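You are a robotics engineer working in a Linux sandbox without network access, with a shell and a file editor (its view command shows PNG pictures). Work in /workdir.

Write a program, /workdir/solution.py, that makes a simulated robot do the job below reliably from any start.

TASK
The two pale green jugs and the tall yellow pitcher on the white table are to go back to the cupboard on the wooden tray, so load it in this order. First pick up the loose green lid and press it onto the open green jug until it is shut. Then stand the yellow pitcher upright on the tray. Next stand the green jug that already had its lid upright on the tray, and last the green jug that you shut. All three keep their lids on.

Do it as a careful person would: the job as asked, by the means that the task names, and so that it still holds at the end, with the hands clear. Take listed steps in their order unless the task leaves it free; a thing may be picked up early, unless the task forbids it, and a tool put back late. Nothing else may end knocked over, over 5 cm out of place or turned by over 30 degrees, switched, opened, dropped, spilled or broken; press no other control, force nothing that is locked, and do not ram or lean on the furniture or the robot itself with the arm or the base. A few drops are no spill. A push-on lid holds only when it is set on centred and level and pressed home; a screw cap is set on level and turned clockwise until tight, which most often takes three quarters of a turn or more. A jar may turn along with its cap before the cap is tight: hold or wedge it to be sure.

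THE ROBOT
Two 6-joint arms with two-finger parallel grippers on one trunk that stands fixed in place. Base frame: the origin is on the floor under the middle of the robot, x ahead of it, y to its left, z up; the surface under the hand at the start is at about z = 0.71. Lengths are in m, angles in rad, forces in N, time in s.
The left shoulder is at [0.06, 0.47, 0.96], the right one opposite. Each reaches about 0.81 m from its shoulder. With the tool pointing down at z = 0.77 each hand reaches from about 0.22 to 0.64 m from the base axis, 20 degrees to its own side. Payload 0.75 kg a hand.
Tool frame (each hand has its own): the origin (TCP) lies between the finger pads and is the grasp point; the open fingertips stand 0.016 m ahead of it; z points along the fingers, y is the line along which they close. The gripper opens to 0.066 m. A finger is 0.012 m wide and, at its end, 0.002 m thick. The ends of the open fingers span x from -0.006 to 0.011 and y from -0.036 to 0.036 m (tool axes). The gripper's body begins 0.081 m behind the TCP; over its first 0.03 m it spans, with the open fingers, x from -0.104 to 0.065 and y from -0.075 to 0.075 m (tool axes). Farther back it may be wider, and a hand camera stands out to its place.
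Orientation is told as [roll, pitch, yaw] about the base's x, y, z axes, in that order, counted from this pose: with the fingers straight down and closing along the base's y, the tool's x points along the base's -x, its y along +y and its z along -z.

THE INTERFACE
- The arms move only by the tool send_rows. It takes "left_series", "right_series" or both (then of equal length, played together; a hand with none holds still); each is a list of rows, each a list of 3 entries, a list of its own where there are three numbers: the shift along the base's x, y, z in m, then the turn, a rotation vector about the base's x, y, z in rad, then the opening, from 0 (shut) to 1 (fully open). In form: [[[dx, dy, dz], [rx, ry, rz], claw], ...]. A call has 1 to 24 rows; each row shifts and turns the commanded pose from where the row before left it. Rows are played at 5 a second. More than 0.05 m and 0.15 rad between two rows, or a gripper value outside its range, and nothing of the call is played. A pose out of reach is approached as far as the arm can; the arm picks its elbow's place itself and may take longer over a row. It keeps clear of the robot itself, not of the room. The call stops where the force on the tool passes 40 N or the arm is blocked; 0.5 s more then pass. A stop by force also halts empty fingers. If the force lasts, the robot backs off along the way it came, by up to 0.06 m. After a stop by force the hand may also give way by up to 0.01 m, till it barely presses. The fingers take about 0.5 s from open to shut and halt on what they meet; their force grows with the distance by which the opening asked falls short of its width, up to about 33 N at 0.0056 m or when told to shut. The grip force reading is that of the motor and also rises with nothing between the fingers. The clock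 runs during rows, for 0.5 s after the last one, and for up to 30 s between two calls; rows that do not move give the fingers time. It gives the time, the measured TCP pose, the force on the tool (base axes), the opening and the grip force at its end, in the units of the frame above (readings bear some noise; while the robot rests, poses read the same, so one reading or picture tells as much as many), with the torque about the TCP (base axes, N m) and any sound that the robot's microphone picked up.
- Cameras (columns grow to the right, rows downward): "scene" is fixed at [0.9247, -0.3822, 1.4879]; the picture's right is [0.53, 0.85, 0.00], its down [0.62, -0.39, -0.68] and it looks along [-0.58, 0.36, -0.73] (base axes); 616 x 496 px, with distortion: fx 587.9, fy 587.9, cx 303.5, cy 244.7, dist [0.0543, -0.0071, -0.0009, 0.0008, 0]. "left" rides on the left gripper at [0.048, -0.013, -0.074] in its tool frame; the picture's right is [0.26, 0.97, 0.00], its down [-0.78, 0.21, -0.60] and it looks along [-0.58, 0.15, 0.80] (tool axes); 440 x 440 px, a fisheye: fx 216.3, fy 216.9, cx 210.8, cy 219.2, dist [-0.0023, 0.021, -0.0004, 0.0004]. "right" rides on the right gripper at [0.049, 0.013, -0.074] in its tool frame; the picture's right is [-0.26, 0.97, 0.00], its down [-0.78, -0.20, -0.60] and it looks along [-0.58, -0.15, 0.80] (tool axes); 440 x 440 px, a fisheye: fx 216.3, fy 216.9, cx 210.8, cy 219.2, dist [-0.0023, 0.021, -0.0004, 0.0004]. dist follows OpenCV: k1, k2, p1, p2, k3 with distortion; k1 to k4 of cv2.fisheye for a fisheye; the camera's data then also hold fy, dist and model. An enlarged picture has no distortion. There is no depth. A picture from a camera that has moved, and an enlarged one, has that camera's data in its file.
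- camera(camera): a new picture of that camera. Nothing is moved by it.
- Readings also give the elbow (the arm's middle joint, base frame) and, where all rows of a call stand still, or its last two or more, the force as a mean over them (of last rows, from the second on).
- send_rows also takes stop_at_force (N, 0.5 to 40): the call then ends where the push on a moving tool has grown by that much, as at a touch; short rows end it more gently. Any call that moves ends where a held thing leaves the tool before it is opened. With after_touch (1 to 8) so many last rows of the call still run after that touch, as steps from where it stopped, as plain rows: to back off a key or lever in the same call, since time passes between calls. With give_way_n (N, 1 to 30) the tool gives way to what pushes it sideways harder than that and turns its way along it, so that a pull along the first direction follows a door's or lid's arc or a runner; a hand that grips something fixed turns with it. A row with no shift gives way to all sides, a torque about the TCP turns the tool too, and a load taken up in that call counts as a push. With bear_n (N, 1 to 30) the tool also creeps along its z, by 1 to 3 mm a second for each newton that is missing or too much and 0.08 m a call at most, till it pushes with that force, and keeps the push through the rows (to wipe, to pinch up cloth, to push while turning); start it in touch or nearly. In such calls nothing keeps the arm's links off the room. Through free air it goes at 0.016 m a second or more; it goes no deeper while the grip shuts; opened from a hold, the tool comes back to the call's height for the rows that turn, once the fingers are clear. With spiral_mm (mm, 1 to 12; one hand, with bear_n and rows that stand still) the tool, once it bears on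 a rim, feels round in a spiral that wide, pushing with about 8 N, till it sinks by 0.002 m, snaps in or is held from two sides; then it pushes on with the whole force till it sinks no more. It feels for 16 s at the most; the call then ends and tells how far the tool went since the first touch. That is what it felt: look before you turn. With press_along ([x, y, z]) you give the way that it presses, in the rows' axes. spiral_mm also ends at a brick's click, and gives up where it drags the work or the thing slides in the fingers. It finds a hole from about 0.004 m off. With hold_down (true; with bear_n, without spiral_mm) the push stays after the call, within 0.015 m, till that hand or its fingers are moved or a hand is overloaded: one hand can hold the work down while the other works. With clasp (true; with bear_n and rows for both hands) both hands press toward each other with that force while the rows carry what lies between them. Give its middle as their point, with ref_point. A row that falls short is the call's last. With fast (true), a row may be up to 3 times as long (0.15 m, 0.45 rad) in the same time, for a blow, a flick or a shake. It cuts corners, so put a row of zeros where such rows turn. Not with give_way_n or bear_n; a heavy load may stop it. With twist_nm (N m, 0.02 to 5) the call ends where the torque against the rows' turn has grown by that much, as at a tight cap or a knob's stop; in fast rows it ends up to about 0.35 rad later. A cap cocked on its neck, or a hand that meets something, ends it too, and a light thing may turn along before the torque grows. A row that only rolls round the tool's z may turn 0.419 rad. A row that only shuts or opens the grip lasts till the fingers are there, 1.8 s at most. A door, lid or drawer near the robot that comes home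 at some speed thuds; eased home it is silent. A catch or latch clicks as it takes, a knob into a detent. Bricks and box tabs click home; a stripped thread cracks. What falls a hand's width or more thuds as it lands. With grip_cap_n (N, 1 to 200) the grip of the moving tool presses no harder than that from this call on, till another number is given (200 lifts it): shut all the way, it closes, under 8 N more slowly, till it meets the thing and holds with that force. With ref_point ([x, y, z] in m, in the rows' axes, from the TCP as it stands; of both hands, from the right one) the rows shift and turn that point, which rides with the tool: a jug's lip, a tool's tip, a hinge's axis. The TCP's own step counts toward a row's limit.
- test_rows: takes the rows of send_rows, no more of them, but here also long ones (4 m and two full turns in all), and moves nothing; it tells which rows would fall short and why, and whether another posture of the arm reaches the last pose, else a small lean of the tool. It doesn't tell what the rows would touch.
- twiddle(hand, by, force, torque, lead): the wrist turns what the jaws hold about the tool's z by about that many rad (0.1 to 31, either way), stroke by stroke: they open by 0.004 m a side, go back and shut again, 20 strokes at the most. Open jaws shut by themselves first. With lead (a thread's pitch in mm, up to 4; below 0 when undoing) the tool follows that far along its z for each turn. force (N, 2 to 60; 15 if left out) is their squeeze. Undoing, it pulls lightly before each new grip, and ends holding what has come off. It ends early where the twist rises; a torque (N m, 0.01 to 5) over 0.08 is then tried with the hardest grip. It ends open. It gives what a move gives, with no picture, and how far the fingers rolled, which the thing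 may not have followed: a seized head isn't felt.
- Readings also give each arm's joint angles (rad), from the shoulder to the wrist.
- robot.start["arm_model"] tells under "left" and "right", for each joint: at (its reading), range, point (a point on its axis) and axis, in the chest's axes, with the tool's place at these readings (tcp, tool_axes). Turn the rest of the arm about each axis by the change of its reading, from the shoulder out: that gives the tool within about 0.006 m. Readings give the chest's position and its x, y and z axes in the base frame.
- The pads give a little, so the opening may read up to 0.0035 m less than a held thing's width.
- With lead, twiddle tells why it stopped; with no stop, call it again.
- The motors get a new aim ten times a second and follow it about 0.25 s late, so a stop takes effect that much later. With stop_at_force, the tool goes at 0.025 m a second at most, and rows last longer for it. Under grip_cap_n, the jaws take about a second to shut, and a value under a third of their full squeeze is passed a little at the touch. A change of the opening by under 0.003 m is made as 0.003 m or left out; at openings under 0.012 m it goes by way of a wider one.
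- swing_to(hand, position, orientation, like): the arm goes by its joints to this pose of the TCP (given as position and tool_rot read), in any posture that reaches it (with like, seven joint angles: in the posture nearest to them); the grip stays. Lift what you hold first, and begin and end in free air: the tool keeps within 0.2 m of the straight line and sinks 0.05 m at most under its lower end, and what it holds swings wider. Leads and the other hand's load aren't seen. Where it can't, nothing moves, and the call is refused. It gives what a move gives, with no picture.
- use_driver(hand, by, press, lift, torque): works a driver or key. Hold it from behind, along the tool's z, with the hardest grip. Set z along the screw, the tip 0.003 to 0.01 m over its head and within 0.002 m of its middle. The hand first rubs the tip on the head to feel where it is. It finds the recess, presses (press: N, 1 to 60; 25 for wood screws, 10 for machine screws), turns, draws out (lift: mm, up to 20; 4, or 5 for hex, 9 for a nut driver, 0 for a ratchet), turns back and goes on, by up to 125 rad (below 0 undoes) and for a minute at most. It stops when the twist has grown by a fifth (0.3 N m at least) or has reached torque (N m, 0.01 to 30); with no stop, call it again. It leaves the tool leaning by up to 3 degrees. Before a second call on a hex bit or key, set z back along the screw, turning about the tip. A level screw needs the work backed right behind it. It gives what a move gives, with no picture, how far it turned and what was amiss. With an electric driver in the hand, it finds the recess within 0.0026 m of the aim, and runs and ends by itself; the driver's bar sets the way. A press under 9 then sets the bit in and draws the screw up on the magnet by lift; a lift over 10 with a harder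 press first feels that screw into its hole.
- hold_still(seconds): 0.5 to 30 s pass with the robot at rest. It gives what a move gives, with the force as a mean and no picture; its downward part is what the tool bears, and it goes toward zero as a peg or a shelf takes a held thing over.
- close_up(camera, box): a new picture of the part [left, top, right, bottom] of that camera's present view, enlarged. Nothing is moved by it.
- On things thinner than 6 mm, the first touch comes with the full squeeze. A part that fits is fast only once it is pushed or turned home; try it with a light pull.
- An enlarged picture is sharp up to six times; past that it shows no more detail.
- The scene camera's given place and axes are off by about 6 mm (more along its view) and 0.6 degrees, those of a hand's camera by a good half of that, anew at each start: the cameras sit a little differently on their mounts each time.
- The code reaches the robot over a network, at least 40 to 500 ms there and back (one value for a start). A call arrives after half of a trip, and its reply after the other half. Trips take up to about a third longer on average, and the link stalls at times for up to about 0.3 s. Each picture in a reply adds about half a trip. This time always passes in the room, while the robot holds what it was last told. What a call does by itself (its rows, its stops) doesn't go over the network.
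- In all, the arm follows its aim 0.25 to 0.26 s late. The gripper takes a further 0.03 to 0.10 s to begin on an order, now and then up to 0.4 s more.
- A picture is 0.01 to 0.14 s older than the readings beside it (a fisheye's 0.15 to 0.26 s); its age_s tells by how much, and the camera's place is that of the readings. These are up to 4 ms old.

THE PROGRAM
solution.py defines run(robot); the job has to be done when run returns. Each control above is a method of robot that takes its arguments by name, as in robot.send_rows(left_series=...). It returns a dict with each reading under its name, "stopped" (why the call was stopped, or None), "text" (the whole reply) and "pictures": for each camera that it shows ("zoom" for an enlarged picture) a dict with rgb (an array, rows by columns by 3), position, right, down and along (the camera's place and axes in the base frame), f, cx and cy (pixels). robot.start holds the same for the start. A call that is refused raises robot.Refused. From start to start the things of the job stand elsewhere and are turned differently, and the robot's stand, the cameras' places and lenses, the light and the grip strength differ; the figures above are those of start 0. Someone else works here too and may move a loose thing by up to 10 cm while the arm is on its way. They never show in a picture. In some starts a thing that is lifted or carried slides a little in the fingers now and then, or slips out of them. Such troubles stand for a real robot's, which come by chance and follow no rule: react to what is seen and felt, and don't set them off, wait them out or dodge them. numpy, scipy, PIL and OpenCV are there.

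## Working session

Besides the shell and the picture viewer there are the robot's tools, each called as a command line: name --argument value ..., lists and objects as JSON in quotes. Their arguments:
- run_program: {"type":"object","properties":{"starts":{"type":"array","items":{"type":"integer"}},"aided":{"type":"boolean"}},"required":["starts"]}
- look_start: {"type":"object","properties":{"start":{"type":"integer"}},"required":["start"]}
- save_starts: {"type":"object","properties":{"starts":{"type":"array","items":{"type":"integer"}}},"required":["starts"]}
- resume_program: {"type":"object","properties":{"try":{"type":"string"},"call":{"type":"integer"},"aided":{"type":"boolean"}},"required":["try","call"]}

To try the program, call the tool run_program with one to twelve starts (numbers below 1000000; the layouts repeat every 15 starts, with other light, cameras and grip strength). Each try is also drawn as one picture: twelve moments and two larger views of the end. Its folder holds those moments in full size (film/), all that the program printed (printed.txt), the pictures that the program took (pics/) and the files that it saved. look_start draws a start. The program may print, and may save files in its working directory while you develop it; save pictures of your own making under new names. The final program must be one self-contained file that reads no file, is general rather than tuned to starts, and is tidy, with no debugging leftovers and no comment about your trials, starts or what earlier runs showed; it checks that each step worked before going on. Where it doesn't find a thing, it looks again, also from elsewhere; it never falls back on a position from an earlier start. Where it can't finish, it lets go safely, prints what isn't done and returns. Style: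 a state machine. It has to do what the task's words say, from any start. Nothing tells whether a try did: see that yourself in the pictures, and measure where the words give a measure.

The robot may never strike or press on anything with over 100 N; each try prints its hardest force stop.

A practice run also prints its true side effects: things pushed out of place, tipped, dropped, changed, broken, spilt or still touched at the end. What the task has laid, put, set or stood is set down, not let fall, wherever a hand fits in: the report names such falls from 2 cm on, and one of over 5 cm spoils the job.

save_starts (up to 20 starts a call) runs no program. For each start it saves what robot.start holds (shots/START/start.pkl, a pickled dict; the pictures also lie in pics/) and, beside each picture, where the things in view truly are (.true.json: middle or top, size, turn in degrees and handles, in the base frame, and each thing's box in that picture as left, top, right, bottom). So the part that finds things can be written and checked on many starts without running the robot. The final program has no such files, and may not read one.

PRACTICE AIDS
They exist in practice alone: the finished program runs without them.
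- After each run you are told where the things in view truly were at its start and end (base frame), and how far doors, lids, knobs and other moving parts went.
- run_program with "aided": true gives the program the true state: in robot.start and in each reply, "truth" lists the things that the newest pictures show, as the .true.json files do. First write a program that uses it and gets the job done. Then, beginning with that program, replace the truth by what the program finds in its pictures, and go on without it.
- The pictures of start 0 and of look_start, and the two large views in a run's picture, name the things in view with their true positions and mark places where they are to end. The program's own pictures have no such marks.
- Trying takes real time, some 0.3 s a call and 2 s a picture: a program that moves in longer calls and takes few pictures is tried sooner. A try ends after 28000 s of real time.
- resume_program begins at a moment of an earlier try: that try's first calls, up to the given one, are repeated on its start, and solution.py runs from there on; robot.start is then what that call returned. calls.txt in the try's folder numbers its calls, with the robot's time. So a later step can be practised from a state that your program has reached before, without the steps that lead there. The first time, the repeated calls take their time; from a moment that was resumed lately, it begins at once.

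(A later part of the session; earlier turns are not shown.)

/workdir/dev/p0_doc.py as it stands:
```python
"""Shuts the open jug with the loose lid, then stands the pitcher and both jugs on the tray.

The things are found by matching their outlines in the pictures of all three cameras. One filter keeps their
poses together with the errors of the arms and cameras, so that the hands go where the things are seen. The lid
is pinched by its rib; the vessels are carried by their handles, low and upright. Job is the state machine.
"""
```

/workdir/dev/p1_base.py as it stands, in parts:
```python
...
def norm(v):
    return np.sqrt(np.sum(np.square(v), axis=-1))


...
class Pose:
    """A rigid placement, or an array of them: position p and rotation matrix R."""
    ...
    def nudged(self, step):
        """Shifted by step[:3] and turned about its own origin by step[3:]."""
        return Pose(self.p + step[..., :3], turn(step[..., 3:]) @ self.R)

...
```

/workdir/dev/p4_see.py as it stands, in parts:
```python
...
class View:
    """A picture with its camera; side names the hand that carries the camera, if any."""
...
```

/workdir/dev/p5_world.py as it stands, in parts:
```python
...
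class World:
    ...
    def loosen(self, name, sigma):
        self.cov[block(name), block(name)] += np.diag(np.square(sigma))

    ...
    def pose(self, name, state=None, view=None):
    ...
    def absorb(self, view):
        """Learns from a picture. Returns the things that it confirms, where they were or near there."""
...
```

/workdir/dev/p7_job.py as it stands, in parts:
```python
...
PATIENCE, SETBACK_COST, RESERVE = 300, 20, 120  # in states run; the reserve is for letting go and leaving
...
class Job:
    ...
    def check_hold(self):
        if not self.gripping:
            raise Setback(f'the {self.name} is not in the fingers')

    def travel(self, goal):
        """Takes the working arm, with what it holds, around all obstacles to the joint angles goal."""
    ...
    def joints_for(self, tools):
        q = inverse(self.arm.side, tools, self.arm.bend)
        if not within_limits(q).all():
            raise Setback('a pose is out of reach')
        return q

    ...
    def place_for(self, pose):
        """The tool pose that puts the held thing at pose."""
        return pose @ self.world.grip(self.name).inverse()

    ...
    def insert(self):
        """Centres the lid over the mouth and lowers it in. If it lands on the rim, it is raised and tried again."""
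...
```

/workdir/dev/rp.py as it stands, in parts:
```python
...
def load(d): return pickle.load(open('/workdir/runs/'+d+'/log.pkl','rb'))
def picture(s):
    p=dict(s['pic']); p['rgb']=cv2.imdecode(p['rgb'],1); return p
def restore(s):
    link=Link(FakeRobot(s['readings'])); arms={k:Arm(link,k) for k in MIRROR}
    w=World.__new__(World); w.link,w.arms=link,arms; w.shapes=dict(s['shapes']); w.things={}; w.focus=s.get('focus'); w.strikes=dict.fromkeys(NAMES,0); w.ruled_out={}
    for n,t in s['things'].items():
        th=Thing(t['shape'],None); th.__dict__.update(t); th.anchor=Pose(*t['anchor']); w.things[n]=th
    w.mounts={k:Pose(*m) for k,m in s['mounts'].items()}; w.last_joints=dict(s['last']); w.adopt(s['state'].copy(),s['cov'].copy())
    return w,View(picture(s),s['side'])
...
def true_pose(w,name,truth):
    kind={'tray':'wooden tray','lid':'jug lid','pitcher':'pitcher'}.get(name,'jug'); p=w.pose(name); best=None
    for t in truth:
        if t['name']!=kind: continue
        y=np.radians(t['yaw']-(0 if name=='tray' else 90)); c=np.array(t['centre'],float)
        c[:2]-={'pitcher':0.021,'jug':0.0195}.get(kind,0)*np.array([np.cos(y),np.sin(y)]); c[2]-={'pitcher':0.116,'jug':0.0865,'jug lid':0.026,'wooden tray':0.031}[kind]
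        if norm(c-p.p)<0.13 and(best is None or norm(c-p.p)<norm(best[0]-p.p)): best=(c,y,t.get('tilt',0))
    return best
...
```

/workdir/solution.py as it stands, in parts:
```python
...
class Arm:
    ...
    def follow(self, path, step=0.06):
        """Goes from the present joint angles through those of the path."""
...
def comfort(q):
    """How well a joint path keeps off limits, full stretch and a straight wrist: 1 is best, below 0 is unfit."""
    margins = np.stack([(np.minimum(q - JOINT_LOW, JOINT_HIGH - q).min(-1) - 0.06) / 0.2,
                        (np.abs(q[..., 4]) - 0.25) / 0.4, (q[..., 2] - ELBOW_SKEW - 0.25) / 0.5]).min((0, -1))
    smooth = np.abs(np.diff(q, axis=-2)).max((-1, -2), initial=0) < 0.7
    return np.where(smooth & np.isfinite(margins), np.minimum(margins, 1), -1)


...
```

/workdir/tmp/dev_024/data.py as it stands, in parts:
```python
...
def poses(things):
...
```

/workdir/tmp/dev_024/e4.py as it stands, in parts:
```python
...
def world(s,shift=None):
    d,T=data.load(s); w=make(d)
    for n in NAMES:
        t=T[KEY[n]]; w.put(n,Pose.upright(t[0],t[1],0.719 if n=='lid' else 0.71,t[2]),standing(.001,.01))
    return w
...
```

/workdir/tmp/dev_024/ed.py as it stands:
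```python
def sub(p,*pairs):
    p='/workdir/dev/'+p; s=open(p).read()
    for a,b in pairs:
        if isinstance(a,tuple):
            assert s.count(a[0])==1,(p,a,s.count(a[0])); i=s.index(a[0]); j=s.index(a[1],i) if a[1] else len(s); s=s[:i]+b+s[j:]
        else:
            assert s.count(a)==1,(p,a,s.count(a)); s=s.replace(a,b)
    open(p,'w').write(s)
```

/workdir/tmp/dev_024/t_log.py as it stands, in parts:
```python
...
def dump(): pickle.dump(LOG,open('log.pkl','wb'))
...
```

View /workdir/runs/026_start3012/film.png

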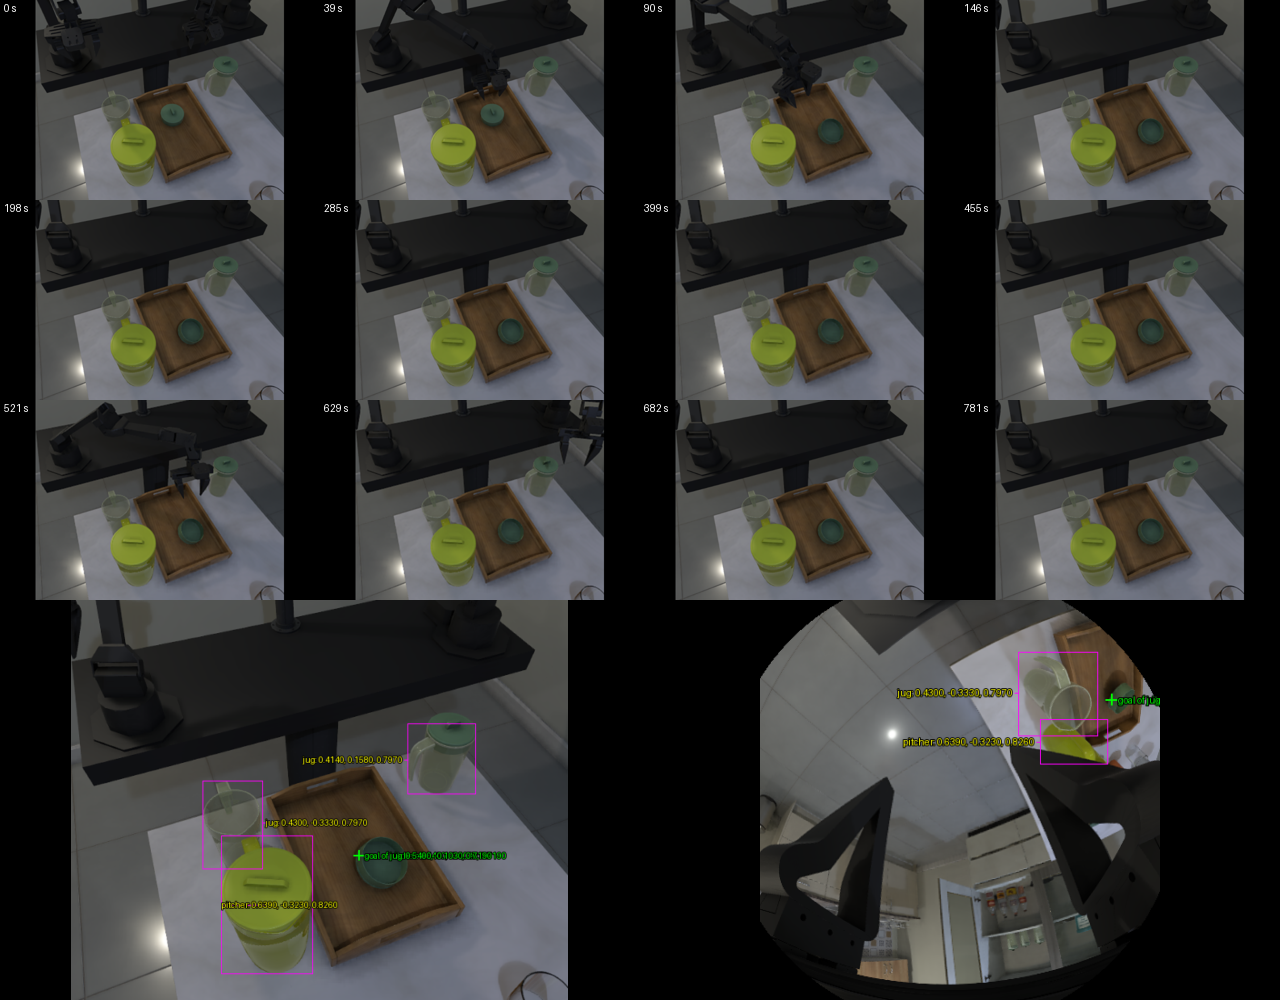

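```bash
cd /workdir; export OMP_NUM_THREADS=1; cat > dev/sl.py <<'E'
# errors of a carried vessel after the first three pictures of 'lower', with more or less slack
import sys; sys.path.insert(0,'/workdir/dev')
from rp import *
part=int(sys.argv[1]); out=[]
dirs=['026_start3011','025_start3008','025_start3009','020_start3003']+[d.split('/')[-1] for d in sorted(glob.glob('/workdir/runs/019_start*'))]
for d in dirs[part::2]:
    S,T=load(d)
    for k,s in enumerate(S):
        if s['step']=='lower' and S[k-1]['step']!='lower':
            n=[n for n,t in s['things'].items() if t['carrier']][0]
            if n=='lid': continue
            row=[]
            for sig in ((0,0),(0.002,0.04),(0.004,0.08)):
                w,v=restore(s); w.loosen(n,[sig[0]]*3+[sig[1]]*3); res=[]
                for j in range(6):
                    w.arms['left'].link.readings.update(S[k+j]['readings'])
                    w.absorb(View(picture(S[k+j]),S[k+j]['side']))
                    if j in(2,5):
                        tr=S[k+j-2]['truth']; t=true_pose(w,n,tr); tt=true_pose(w,'tray',tr)
                        if t is None: res+=[np.nan]*3; continue
                        p=w.pose(n); h=0.116 if n=='pitcher' else 0.0865
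                        e=p(np.array([0,0,h]))-t[0]-[0,0,h]-((w.pose('tray').p-tt[0]) if tt else 0)
                        res+=[norm(e[:2])*1000,abs(e[2])*1000,abs(np.degrees(p.tilt)-t[2])]
                row.append(res)
            out.append((d,n,row))
pickle.dump(out,open('/workdir/tmp/sl%d.pkl'%part,'wb'))
E
(timeout 550 python3 dev/sl.py 0 & timeout 550 python3 dev/sl.py 1; wait); python3 - <<'E'
import pickle,numpy as np
np.set_printoptions(suppress=True,precision=1,linewidth=200)
O=pickle.load(open('/workdir/tmp/sl0.pkl','rb'))+pickle.load(open('/workdir/tmp/sl1.pkl','rb'))
A=np.array([o[2] for o in O if o[0].startswith('019')]); print(np.nanmean(A,0)); print(np.nanmax(A,0))
for o in O:
    if not o[0].startswith('019'): print(o[0],o[1],*np.array(o[2]))
E
```

```text
[[2.  1.2 0.4 1.9 0.9 0.4]
 [2.1 1.  0.4 2.  0.9 0.4]
 [2.2 1.  0.4 2.1 0.9 0.4]]
[[4.6 3.7 1.4 5.4 3.6 0.8]
 [4.4 3.7 1.7 5.3 3.7 0.9]
 [6.2 3.4 1.8 5.5 3.2 0.9]]
026_start3011 pitcher [13.6  6.5  4.   9.4  5.3  1.9] [8.1 4.3 1.7 5.2 2.8 0.9] [2.  0.8 0.1 2.7 0.6 0.1]
026_start3011 lidded jug [0.8 1.2 0.4 0.3 1.5 0.4] [0.8 1.4 0.3 0.4 1.5 0.4] [0.9 1.3 0.3 0.4 1.5 0.4]
026_start3011 open jug [1.4 1.3 0.1 1.7 0.2 0.7] [1.4 1.3 0.  1.8 0.3 0.7] [1.4 1.3 0.1 1.8 0.3 0.7]
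025_start3009 pitcher [2.6 4.1 0.3 1.7 4.4 0.5] [2.7 3.9 0.3 1.7 4.4 0.5] [2.7 3.9 0.3 1.7 4.4 0.5]
025_start3009 lidded jug [3.6 1.6 0.4 3.9 0.7 0.1] [3.3 1.9 0.5 3.6 1.3 0. ] [3.5 1.9 0.4 3.7 1.1 0. ]
025_start3009 open jug [1.  0.2 0.1 1.9 1.2 0.7] [1.1 0.4 0.  1.9 1.3 0.8] [1.2 0.5 0.1 1.9 1.5 0.8]
025_start3008 pitcher [0.7 3.9 0.2 1.2 2.4 0.7] [0.3 3.  0.3 1.1 2.  0.7] [0.2 3.1 0.3 1.1 2.  0.7]
025_start3008 lidded jug [4.5 1.  0.2 5.9 1.8 0.5] [5.1 1.1 0.1 5.8 1.5 0.6] [5.  0.7 0.2 5.8 1.5 0.7]
025_start3008 open jug [2.9 1.1 0.3 2.1 0.8 0.1] [2.8 1.  0.3 2.2 0.7 0. ] [2.9 0.9 0.4 2.2 0.6 0.1]
020_start3003 pitcher [1.  1.  0.8 1.6 0.5 0.8] [0.7 1.2 0.9 1.7 0.4 0.8] [0.8 1.3 0.9 1.8 0.5 0.7]
020_start3003 lidded jug [3.4 0.3 0.2 4.9 2.  0.2] [2.8 0.5 0.5 4.7 1.8 0.3] [3.2 0.6 0.4 4.9 2.  0.3]
020_start3003 open jug [1.6 1.2 0.3 2.3 0.2 0.1] [1.3 0.6 0.3 2.3 0.1 0.1] [1.1 0.9 0.3 2.  0.3 0.2]
```

```bash
cd /workdir; export OMP_NUM_THREADS=1; cat > dev/sl2.py <<'E'
# the lid's pose against the jug after a pretended slide, with more or less slack
import sys; sys.path.insert(0,'/workdir/dev')
from rp import *
part=int(sys.argv[1]); out=[]; rng=np.random.default_rng(part)
for d in [d.split('/')[-1] for d in sorted(glob.glob('/workdir/runs/01[89]_start*'))][part::2]:
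    S,T=load(d); k=[k for k,s in enumerate(S) if s['step']=='bring'][0]
    if S[k+5]['step']!='insert': continue
    slide=np.array([rng.normal()*0.003,0,rng.normal()*0.003,0,rng.normal()*0.12,0]); row=[]
    for by in (0*slide,slide):
        for sig in ((0,0),(0.004,0.08)):
            w,v=restore(S[k]); w.things['lid'].anchor=Pose().nudged(by)@w.things['lid'].anchor; w.loosen('lid',[sig[0]]*3+[sig[1]]*3)
            for j in range(6):
                w.arms['left'].link.readings.update(S[k+j]['readings']); w.absorb(View(picture(S[k+j]),S[k+j]['side']))
            tr=S[k+3]['truth']+S[k+4]['truth']+S[k+5]['truth']; t=true_pose(w,'lid',tr); tt=true_pose(w,'open jug',tr)
            if t is None or tt is None: row.append([np.nan]*3); continue
            p=w.pose('lid'); e=p(np.array([0,0,0.026]))-t[0]-[0,0,0.026]-(w.pose('open jug').p-tt[0])
            row.append([norm(e[:2])*1000,abs(e[2])*1000,abs(np.degrees(p.tilt)-t[2])])
    out.append(row)
pickle.dump(out,open('/workdir/tmp/sl%d.pkl'%part,'wb'))
E
(timeout 550 python3 dev/sl2.py 0 & timeout 550 python3 dev/sl2.py 1; wait); python3 - <<'E'
import pickle,numpy as np
np.set_printoptions(suppress=True,precision=2,linewidth=200)
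A=np.array(pickle.load(open('/workdir/tmp/sl0.pkl','rb'))+pickle.load(open('/workdir/tmp/sl1.pkl','rb'))); print(A.shape)
print(np.c_[np.nanmean(A,0),np.nanmax(A,0)])
E
```

```text
(20, 4, 3)
[[0.72 0.47 0.56 1.37 1.51 1.02]
 [0.73 0.4  0.58 1.41 1.44 1.19]
 [0.78 0.55 0.68 1.47 1.49 2.29]
 [0.72 0.39 0.6  1.37 1.36 1.2 ]]
```

```bash
cd /workdir; ls; ls dev; cat dev/final.sh; cat dev/b.sh; wc -l dev/p*.py
```

```text
__pycache__
dev
pics
runs
shots
solution.py
start0
tmp
an1.py
an2.py
an3.py
an4.py
an5.py
b.sh
bi.sh
cam.py
common.py
data.py
e1.py
e2.py
e3.py
e4.py
e5.py
e6.py
ed.py
final.sh
fing.py
fing2.py
first.py
fr.py
geo.py
gh.py
gh2.py
kin.py
lab.py
mk.sh
mont.py
mv.py
mv2.py
oj.py
oj2.py
p0_doc.py
p1_base.py
p1_old.py
p2_arm.py
p3_shapes.py
p4_see.py
p5_world.py
p6_plan.py
p7_job.py
probe1.py
probe2.py
probe3.py
probe4.py
probe5.py
probe6.py
probe7.py
rect.py
replay.py
rp.py
see0.py
shapes0.py
sl.py
sl2.py
sm.py
st.sh
t1.py
t2.py
t3.py
t_dbg.py
t_faults.py
t_inj.py
t_log.py
tg.py
ti.py
tr.py
ty.py
ty2.py
um.py
wd.py
#!/bin/bash
cd /workdir; ( cat dev/p0_doc.py; for f in dev/p1_base.py dev/p[2-7]_*.py; do cat $f; [ $f != dev/p7_job.py ] && echo; done ) > ${1:-solution.py}; python3 -m py_compile ${1:-solution.py} && echo built
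#!/bin/bash
cd /workdir; dev/mk.sh ${1:-1500} p1_base.py p2_arm.py p3_shapes.py p4_see.py p5_world.py p6_plan.py p7_job.py t_dbg.py
    6 dev/p0_doc.py
  107 dev/p1_base.py
   79 dev/p1_old.py
  193 dev/p2_arm.py
   82 dev/p3_shapes.py
  255 dev/p4_see.py
  277 dev/p5_world.py
  303 dev/p6_plan.py
  447 dev/p7_job.py
   13 dev/probe1.py
   21 dev/probe2.py
   31 dev/probe3.py
   38 dev/probe4.py
   42 dev/probe5.py
   18 dev/probe6.py
   10 dev/probe7.py
 1922 total
```

```bash
cd /workdir; cat dev/p7_job.py
```

```text
# ---------------------------------------------------------------- the job

STEPS = {'lid': 'press the loose lid onto the open jug',
         'pitcher': 'stand the pitcher on the tray',
         'lidded jug': 'stand the jug that had its lid on the tray',
         'open jug': 'stand the jug that was open on the tray'}
TOPS = {'tray': 0.03, 'lid': 0.035, 'open jug': 0.15, 'shut jug': 0.15, 'pitcher': 0.2}
SWEEP = np.array([(0.45, -0.3, 0.9), (0.45, 0.25, 0.9), (0.6, -0.25, 0.9),  # where to look for what is not found
                  (0.6, 0.25, 0.9), (0.45, 0, 0.9), (0.3, -0.2, 0.9)])
PATIENCE, SETBACK_COST, RESERVE = 300, 20, 120  # in states run; the reserve is for letting go and leaving


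class State(Enum):
    START = 'start'
    SURVEY = 'survey'
    CHOOSE = 'choose'
    STUDY = 'study'
    REACH = 'reach'
    TAKE = 'take'
    LIFT = 'lift'
    BRING = 'bring'
    INSERT = 'insert'
    PRESS = 'press'
    CARRY = 'carry'
    LOWER = 'lower'
    RELEASE = 'release'
    RECOVER = 'recover'
    REGRIP = 'regrip'
    PUT_BACK = 'put_back'
    LEAVE = 'leave'
    DONE = 'done'


class Job:
    """The state machine. Each state's method does one step, checks it, and returns the next state."""

    def __init__(self, robot):
        self.link = Link(robot)
        self.arms = {side: Arm(self.link, side) for side in MIRROR}
        self.world = World(self.link, self.arms)
        self.plan = Planner(self.world)
        self.scene = View(robot.start['pictures']['scene'])
        self.arm = self.name = self.grasp = self.origin = self.goal = self.free_lag = self.slots = None
        self.set_down = set()
        self.fumbles = 0  # tries to put back or regain the held thing
        self.checked = False

    def run(self):
        state, patience = State.START, PATIENCE
        while state is not State.DONE and patience > -RESERVE:
            if patience < 0 and state in (State.SURVEY, State.CHOOSE, State.REACH, State.BRING, State.CARRY):
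                state = State.PUT_BACK if self.held else State.LEAVE
            patience -= 1
            try:
                state = getattr(self, state.value)()
            except Setback as setback:
                print(f'{state.value}: {setback}')
                patience -= SETBACK_COST * (5 if state is State.SURVEY else 1)
                state = state if state is State.START else State.RECOVER
        for name in self.open_steps():
            print('Not done:', STEPS[name])

    # ---- looking

    def look(self, camera):
        picture = self.link.call('camera', camera=camera)['pictures'][camera]
        return self.world.absorb(View(picture, camera if camera in MIRROR else None))

    def zoom(self, point, width):
        """Looks at a part of the scene camera's view that is about width metres across."""
        pixels = width * self.scene.focal[0] / norm(point - self.scene.camera.p)
        size = self.scene.size * np.clip(pixels / self.scene.size[1], 0.17, 1)
        corner = np.clip(self.scene.project(point) - size / 2, 0, self.scene.size - size)
        box = [int(v) for v in (*corner, *(corner + size))]
        return self.world.absorb(View(self.link.call('close_up', camera='scene', box=box)['pictures']['zoom']))

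    def top(self, name):
        return self.world.pose(name)(TOPS[self.world.things[name].shape] * UP)

    def observe(self, name, width=0.3):
        """Looks over the table, closely at one thing, and with the working hand; tells whether that thing was seen."""
        seen = self.look('scene')
        seen |= self.zoom(self.top(name), width + 2 * self.world.things[name].stray) | self.look(self.arm.side)
        return name in seen and self.world.things[name].confirmed

    def undisturbed(self, name, tolerance, width=0.3):
        """Observes a thing; tells whether it moved by less than tolerance, and the others by less than twice that."""
        before = {n: self.world.pose(n) for n in self.world.things if n != self.held}
        if not self.observe(name, width):
            raise Setback(f'the {name} is not where it was')
        changes = {n: self.world.pose(n).offset_from(pose) * [1, 1, 1, 0, 0, 0.08] for n, pose in before.items()}
        return all(np.abs(change).max() < tolerance * (1 if n == name else 2) for n, change in changes.items())

    def on_tray(self, name):
        in_sight = name in self.set_down and name not in self.world.unclear()
        return in_sight and self.world.in_tray(self.world.pose(name).p, 0.04)

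    def open_steps(self):
        return [name for name in STEPS if name in self.world.shapes and (name == 'lid' or not self.on_tray(name))]

    def open_slots(self):
        self.slots = self.slots or self.plan.slots()
        return {name: slot for name, slot in self.slots.items() if name == self.name or not self.on_tray(name)}

    # ---- moving

    @property
    def tool(self):
        return self.world.tool(self.arm.side)

    @property
    def held(self):
        return next((name for name, thing in self.world.things.items() if thing.carrier), None)

    @property
    def gripping(self):
        return 0.002 < self.arm.opening < 0.016

    def check_hold(self):
        if not self.gripping:
            raise Setback(f'the {self.name} is not in the fingers')

    def travel(self, goal):
        """Takes the working arm, with what it holds, around all obstacles to the joint angles goal."""
        if not within_limits(goal):
            raise Setback('a pose is out of reach')
        load = self.world.grip(self.held)(skin(self.world.things[self.held].shape)) if self.held else None
        path = self.plan.route(self.arm.side, self.arm.joints, goal, self.arm.opening, load)
        step = 0.07 if self.held else 0.12
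        if path[0, 4] * path[1, 4] < 0:  # rows do not take the wrist through straight
            self.arm.follow(path[0], step)
            self.arm.swing(path[1])
            path = path[2:]
        self.arm.follow(path, step)

    def park(self):
        if self.arm:
            self.arm.grip(FULL_OPENING)
            self.travel(PARKED)
            self.arm = None

    def use(self, side):
        """Makes one arm the working one; the other is parked first."""
        if self.arm is not self.arms[side]:
            self.park()
            self.arm = self.arms[side]
        self.arm.grip(FULL_OPENING)

    def view_from_above(self, point, side, variety=0.0):
        goal = self.plan.viewpoint(side, point, variety)
        if goal is not None:
            self.use(side)
            self.travel(goal)
            self.look(side)

    def joints_for(self, tools):
        q = inverse(self.arm.side, tools, self.arm.bend)
        if not within_limits(q).all():
            raise Setback('a pose is out of reach')
        return q

    def glide(self, tool, tolerance=None):
        """Moves the tool along a straight line."""
        path = self.joints_for(self.tool.line_to(tool, 6)[1:])
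        self.arm.follow(path, 0.035)
        if tolerance:
            self.arm.settle(path[-1], tolerance)

    def back_off(self):
        """Opens the fingers and draws the hand straight back: off the thing, and on as far as reach and room allow."""
        side, distances = self.arm.side, np.linspace(0, APPROACH, 6)
        self.arm.grip(max(GRIP_OPENING, self.arm.opening + 0.01))
        path = inverse(side, backed_off(self.tool, distances), self.arm.bend)
        gaps = self.plan.gaps(side, np.nan_to_num(path), self.plan.obstacles(side), GRIP_OPENING)
        fit = within_limits(path) & ((gaps > np.minimum(gaps[0], 0) - 0.01).all(1) | (distances < 0.04))
        path = path[1:][np.cumprod(fit[1:]) > 0]
        if len(path):
            self.arm.follow(path, 0.035)

    def place_for(self, pose):
        """The tool pose that puts the held thing at pose."""
        return pose @ self.world.grip(self.name).inverse()

    def lid_at(self, height, aside=(0, 0)):
        """The tool pose that holds the lid at a height over the open jug's foot."""
        return self.place_for(Pose(self.world.pose('open jug').p + [*aside, height], self.goal.R))

    def descend(self, touch, depth, most_strain):
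        """Lowers the tool in small steps to where its load may touch and on by depth, until it no longer follows.

        Returns how far below the touch it got."""
        first_lag = free_lag = self.arm.lag
        for _ in range(50):
            height = self.tool.p[2] - touch.p[2]
            if height > 0.003:
                free_lag = self.arm.lag
            if height + depth < 0.001 or self.arm.strain(free_lag) > most_strain or self.arm.strain(first_lag) > 0.035:
                break
            self.arm.settle(self.joints_for(touch.shifted(max(height - 0.003, -depth) * UP)), 0.0005, 1)
        return touch.p[2] - self.tool.p[2]

    def choose_grasp(self):
        return self.plan.lid_grasp() if self.name == 'lid' else self.plan.vessel_grasp(self.name, self.open_slots())

    # ---- states

    def start(self):
        """Raises both arms and turns them out of the scene camera's view."""
        for arm in self.arms.values():
            arm.follow([np.r_[arm.joints[0], PARKED[1:]], PARKED], 0.14)
            arm.swing(PARKED)
        return State.SURVEY

    def survey(self):
        """Finds every thing and its turn: with the scene camera, then from above with the hands' cameras."""
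        self.park()
        world, things = self.world, self.world.things
        for name in world.unclear():
            world.strike(name)
        for thing in things.values():
            thing.confirmed = False
        self.look('scene')
        for name in list(things):
            self.zoom(self.top(name), 0.55 if name == 'tray' else 0.3)
        for attempt in range(16):
            if not world.unclear():
                return State.CHOOSE
            name = world.unclear()[0]
            if name not in things:
                self.park()
                self.look('scene')
            point = self.top(name) if name in things else SWEEP[attempt % len(SWEEP)]
            self.zoom(point, 0.3 + things[name].stray if name in things else 0.45)
            if name in world.unclear():
                self.view_from_above(point, 'left' if point[1] > 0.2 * (-1) ** attempt else 'right', 0.2 * attempt)
            if name in things and not things[name].confirmed:
                things[name].miss()
            if name in world.unclear():
                world.strike(name)
        raise Setback(f'could not make out the {" and the ".join(world.unclear())}')

    def choose(self):
        """Takes the first step that is not done. With none left, everything is looked over once more."""
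        self.grasp = None
        if self.world.unclear():
            return State.SURVEY
        if self.open_steps():
            self.name = self.world.focus = self.open_steps()[0]
            self.checked = False
            return State.STUDY
        if self.checked:
            return State.LEAVE
        self.checked = True
        return State.SURVEY

    def study(self):
        """Looks at the thing from above with the hand that is to take it."""
        side = self.choose_grasp().side
        for name in ['open jug', 'lid'] if self.name == 'lid' else [self.name]:
            self.view_from_above(self.top(name), side)
        return State.REACH

    def reach(self):
        """Brings the hand in front of the thing, checking on the way and there that nothing was moved."""
        if self.world.unclear():
            return State.SURVEY
        grasp = self.grasp = self.choose_grasp()
        self.use(grasp.side)
        for q in self.plan.stations(grasp):
            self.travel(q)
            if not self.undisturbed(self.name, 0.015) or self.world.unclear():
                return State.REACH
        return State.TAKE

    def take(self):
        """Moves in, with a last look half way, and shuts the fingers."""
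        hold = self.world.pose(self.name) @ self.grasp.hold
        self.arm.grip(GRIP_OPENING)
        self.glide(backed_off(hold, APPROACH))
        self.glide(backed_off(hold, 0.04), 0.002)
        if not self.undisturbed(self.name, 0.012) or self.name in self.world.unclear():
            raise Setback('something was moved')
        hold = self.world.pose(self.name) @ self.grasp.hold
        self.glide(backed_off(hold, 0.02))
        self.glide(hold, 0.002)
        self.free_lag = self.arm.lag
        self.arm.grip(0)
        self.check_hold()
        self.origin, self.fumbles, self.link.sounds = hold @ self.grasp.grip, 0, ''
        self.world.put(self.name, self.grasp.grip, np.array([0.004, 0.002, 0.004, 0.05, 0.08, 0.05]), self.arm.side)
        self.set_down.discard(self.name)
        self.world.strikes = dict.fromkeys(NAMES, 0)
        return State.LIFT

    def lift(self):
        """Raises the thing a little and checks that it came along."""
        self.glide(self.tool.shifted((0.06 if self.name == 'lid' else 0.035) * UP))
        self.check_hold()
        if not self.observe(self.name):
            raise Setback(f'the {self.name} did not come up with the hand')
        return State.BRING if self.name == 'lid' else State.CARRY

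    def bring(self):
        """Holds the lid beside the jug's mouth, where the hand's camera sees both."""
        side, grip = self.arm.side, self.world.grip('lid')
        yaw, bend, worth = self.plan.lid_turn(side, grip)
        if not np.isfinite(worth):
            raise Setback('the open jug is out of reach')
        self.goal = Pose(self.world.pose('open jug').p, rot_z(yaw))
        over = self.lid_at(0.22)
        q = inverse(side, over.shifted(0.07 * np.outer([1, -1], over.R[:, 1])), bend)
        room = self.plan.gap(side, np.nan_to_num(q), self.plan.obstacles(side), 0.01, grip(skin('lid')))
        self.travel(q[np.argmax(np.minimum(room, 0.04) * 20 + comfort(q[:, None]))])
        self.check_hold()
        return State.INSERT if self.undisturbed('open jug', 0.015) else State.BRING

    def insert(self):
        """Centres the lid over the mouth and lowers it in. If it lands on the rim, it is raised and tried again."""
        self.glide(self.lid_at(0.21))
        for aside in 0.0015 * np.array([(0, 0), (0, 0), (1, 0), (-1, 0), (0, 1), (0, -1)]):
            for _ in range(3):
                self.glide(self.lid_at(JUG_RIM + 0.012, aside), 0.001)
                if not self.undisturbed('open jug', 0.015, 0.2):
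                    self.glide(self.tool.shifted(0.035 * UP))
                    return State.BRING
                if norm((self.tool.p - self.lid_at(0, aside).p)[:2]) < 0.0012:
                    break
            self.check_hold()
            self.free_lag = self.arm.lag
            if self.descend(self.lid_at(JUG_RIM, aside), JUG_RIM - LID_SEAT, 0.012) > 0.014:
                return State.PRESS
            self.arm.relax(self.free_lag)
        raise Setback('the lid does not go into the jug')

    def press(self):
        """Pushes the lid down harder and harder until it is heard to snap home, easing off between tries."""
        for most in (24, 30, 36):
            for _ in range(most // 2):
                if 'snap' not in self.link.sounds:
                    self.arm.bear_down(2)
            self.arm.relax(self.free_lag)
            if 'snap' in self.link.sounds:
                self.plan.ribs['open jug'] = self.world.pose('lid').yaw - self.world.pose('open jug').yaw
                self.world.shut_jug()
                self.name = 'open jug'
                return State.RELEASE
            self.glide(self.lid_at(LID_SEAT + 0.003))
        raise Setback('the lid does not go home')

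    def carry(self):
        """Carries the vessel, low and upright, to a free place over the tray."""
        name, start = self.name, self.world.pose(self.name)
        poses, _ = self.plan.carriage(name, self.arm.side, self.arm.bend, self.world.grip(name),
                                      Pose(start.p, rot_z(start.yaw)), self.open_slots())
        if poses is None:
            raise Setback(f'no way to carry the {name} to the tray')
        self.goal = poses[-1]
        self.glide(self.place_for(poses[1]), 0.004)
        self.arm.follow(self.joints_for(self.place_for(poses[2:-2])), 0.05)
        self.check_hold()
        return State.LOWER

    def lower(self):
        """Checks that the place is still free, and sets the thing down until the surface takes its weight."""
        for height in (0.035, 0.02):
            self.observe(self.name)
            if not self.fumbles and not self.plan.is_free(self.name, self.arm.side, self.goal):
                return State.CARRY
            self.glide(self.place_for(self.goal.shifted(height * UP)))
        self.check_hold()
        depth = self.descend(self.place_for(self.goal), 0.02, 0.006)
        self.arm.relax(self.free_lag)
        if depth < -0.012 and not self.fumbles:
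            raise Setback(f'the {self.name} has met something above the tray')
        self.set_down.add(self.name)
        return State.RELEASE

    def release(self):
        """Lets go, backs away, and checks that the thing stands where it was left."""
        if self.held:
            self.world.stand(self.name, standing(0.004, 0.05))
        self.back_off()
        if not self.observe(self.name):
            raise Setback(f'the {self.name} does not stand where it was left')
        return State.CHOOSE

    def recover(self):
        """Gets the hand clear after a setback. What it still holds is put back; what it has lost is sought anew."""
        if self.grasp:
            self.plan.failed_grasps.add(self.grasp)
        if self.held == 'lid' and 'snap' in self.link.sounds:
            return State.PRESS
        if self.held and self.gripping:
            return State.PUT_BACK
        if self.held == 'lid' and not self.fumbles and norm((self.top('lid') - self.top('open jug'))[:2]) < 0.03:
            return State.REGRIP
        if self.held:
            self.world.stand(self.name, standing(0.01, 0.1))
            self.world.things[self.name].miss()
            self.world.things[self.name].turn_known = False
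        if self.arm and self.arm.claw < 1:
            self.back_off()
            self.observe(self.name)
        return State.SURVEY

    def regrip(self):
        """Follows a lid that has slipped into the jug's mouth and takes it again."""
        self.fumbles = 1
        self.arm.grip(GRIP_OPENING)
        self.glide(self.lid_at(JUG_RIM + 0.012), 0.002)
        self.free_lag = self.arm.lag
        self.descend(self.lid_at(JUG_RIM), JUG_RIM - LID_SEAT, 0.008)
        self.arm.relax(self.free_lag)
        self.arm.grip(0)
        self.check_hold()
        self.fumbles = 0
        self.world.loosen('lid', [0.004] * 3 + [0.05] * 3)
        return State.LIFT

    def put_back(self):
        """Takes the held thing back to where it was picked up or, failing that, straight down."""
        self.fumbles += 1
        pose = self.world.pose(self.name)
        if self.fumbles > 3:
            return State.RELEASE
        if self.fumbles == 3:
            self.goal = Pose.upright(*pose.p[:2], self.world.floor(*pose.p[:2]), pose.yaw)
            return State.LOWER
        self.goal = self.origin
        if norm((pose.p - self.goal.p)[:2]) > 0.02:
            height = max(pose.p[2] + 0.05, TABLE_Z + 0.08) if self.name == 'lid' else TABLE_Z + 0.08
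            self.glide(self.tool.shifted((height - pose.p[2]) * UP))
            over = self.place_for(self.goal.shifted((TABLE_Z + 0.08 - self.goal.p[2]) * UP))
            if self.name == 'lid':
                self.travel(inverse(self.arm.side, over, self.grasp.bend))
            else:
                self.glide(over)
        return State.LOWER

    def leave(self):
        self.park()
        return State.DONE


def run(robot):
    Job(robot).run()
```

```bash
cd /workdir; cp -r dev tmp/dev_026; grep -n "def loosen" -A14 dev/p5_world.py; python3 - <<'E'
import sys
sys.path.insert(0,'dev')
from ed import sub
sub('p7_job.py',
("PATIENCE, SETBACK_COST", "SLIDE = [0.004] * 3 + [0.08] * 3  # how far a held thing may shift and turn in the fingers on its way\nPATIENCE, SETBACK_COST"),
("""        self.travel(q[np.argmax(np.minimum(room, 0.04) * 20 + comfort(q[:, None]))])
        self.check_hold()
""","""        self.travel(q[np.argmax(np.minimum(room, 0.04) * 20 + comfort(q[:, None]))])
        self.check_hold()
        self.world.loosen('lid', SLIDE)
"""),
("""        self.arm.follow(self.joints_for(self.place_for(poses[2:-2])), 0.05)
        self.check_hold()
""","""        self.arm.follow(self.joints_for(self.place_for(poses[2:-2])), 0.05)
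        self.check_hold()
        self.world.loosen(name, SLIDE)
"""),
("self.world.loosen('lid', [0.004] * 3 + [0.05] * 3)", "self.world.loosen('lid', SLIDE)"))
E
dev/final.sh; wc solution.py; awk 'length>120' solution.py; grep -n "open(\|import\|truth\|debug\|TODO\|start [0-9]" solution.py
```

```text
82:    def loosen(self, name, sigma):
83-        self.cov[block(name), block(name)] += np.diag(np.square(sigma))
84-
85-    def tool(self, side, state=None, view=None):
86-        """The true pose of a tool; a picture from its camera tells its reading at that moment."""
87-        arm = self.arms[side]
88-        offsets = (self.state if state is None else state)[..., block(side)]
89-        read = view.given @ self.mounts[side].inverse() if view and view.side == side else arm.read_pose
90-        q = np.delete(arm.reading('joint angles'), 2)
91-        return forward(side, q + offsets) @ forward(side, q).inverse() @ read
92-
93-    def camera(self, view, state):
94-        if view.side is None:
95-            return view.given.nudged(state[..., block('scene')])
96-        return self.tool(view.side, state, view) @ self.mounts[view.side].nudged(state[..., block(f'{view.side} lens')])
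built
 1679  9786 81548 solution.py
7:from enum import Enum
8:from itertools import product
10:import cv2
11:import numpy as np
12:from scipy.spatial.transform import Rotation
```

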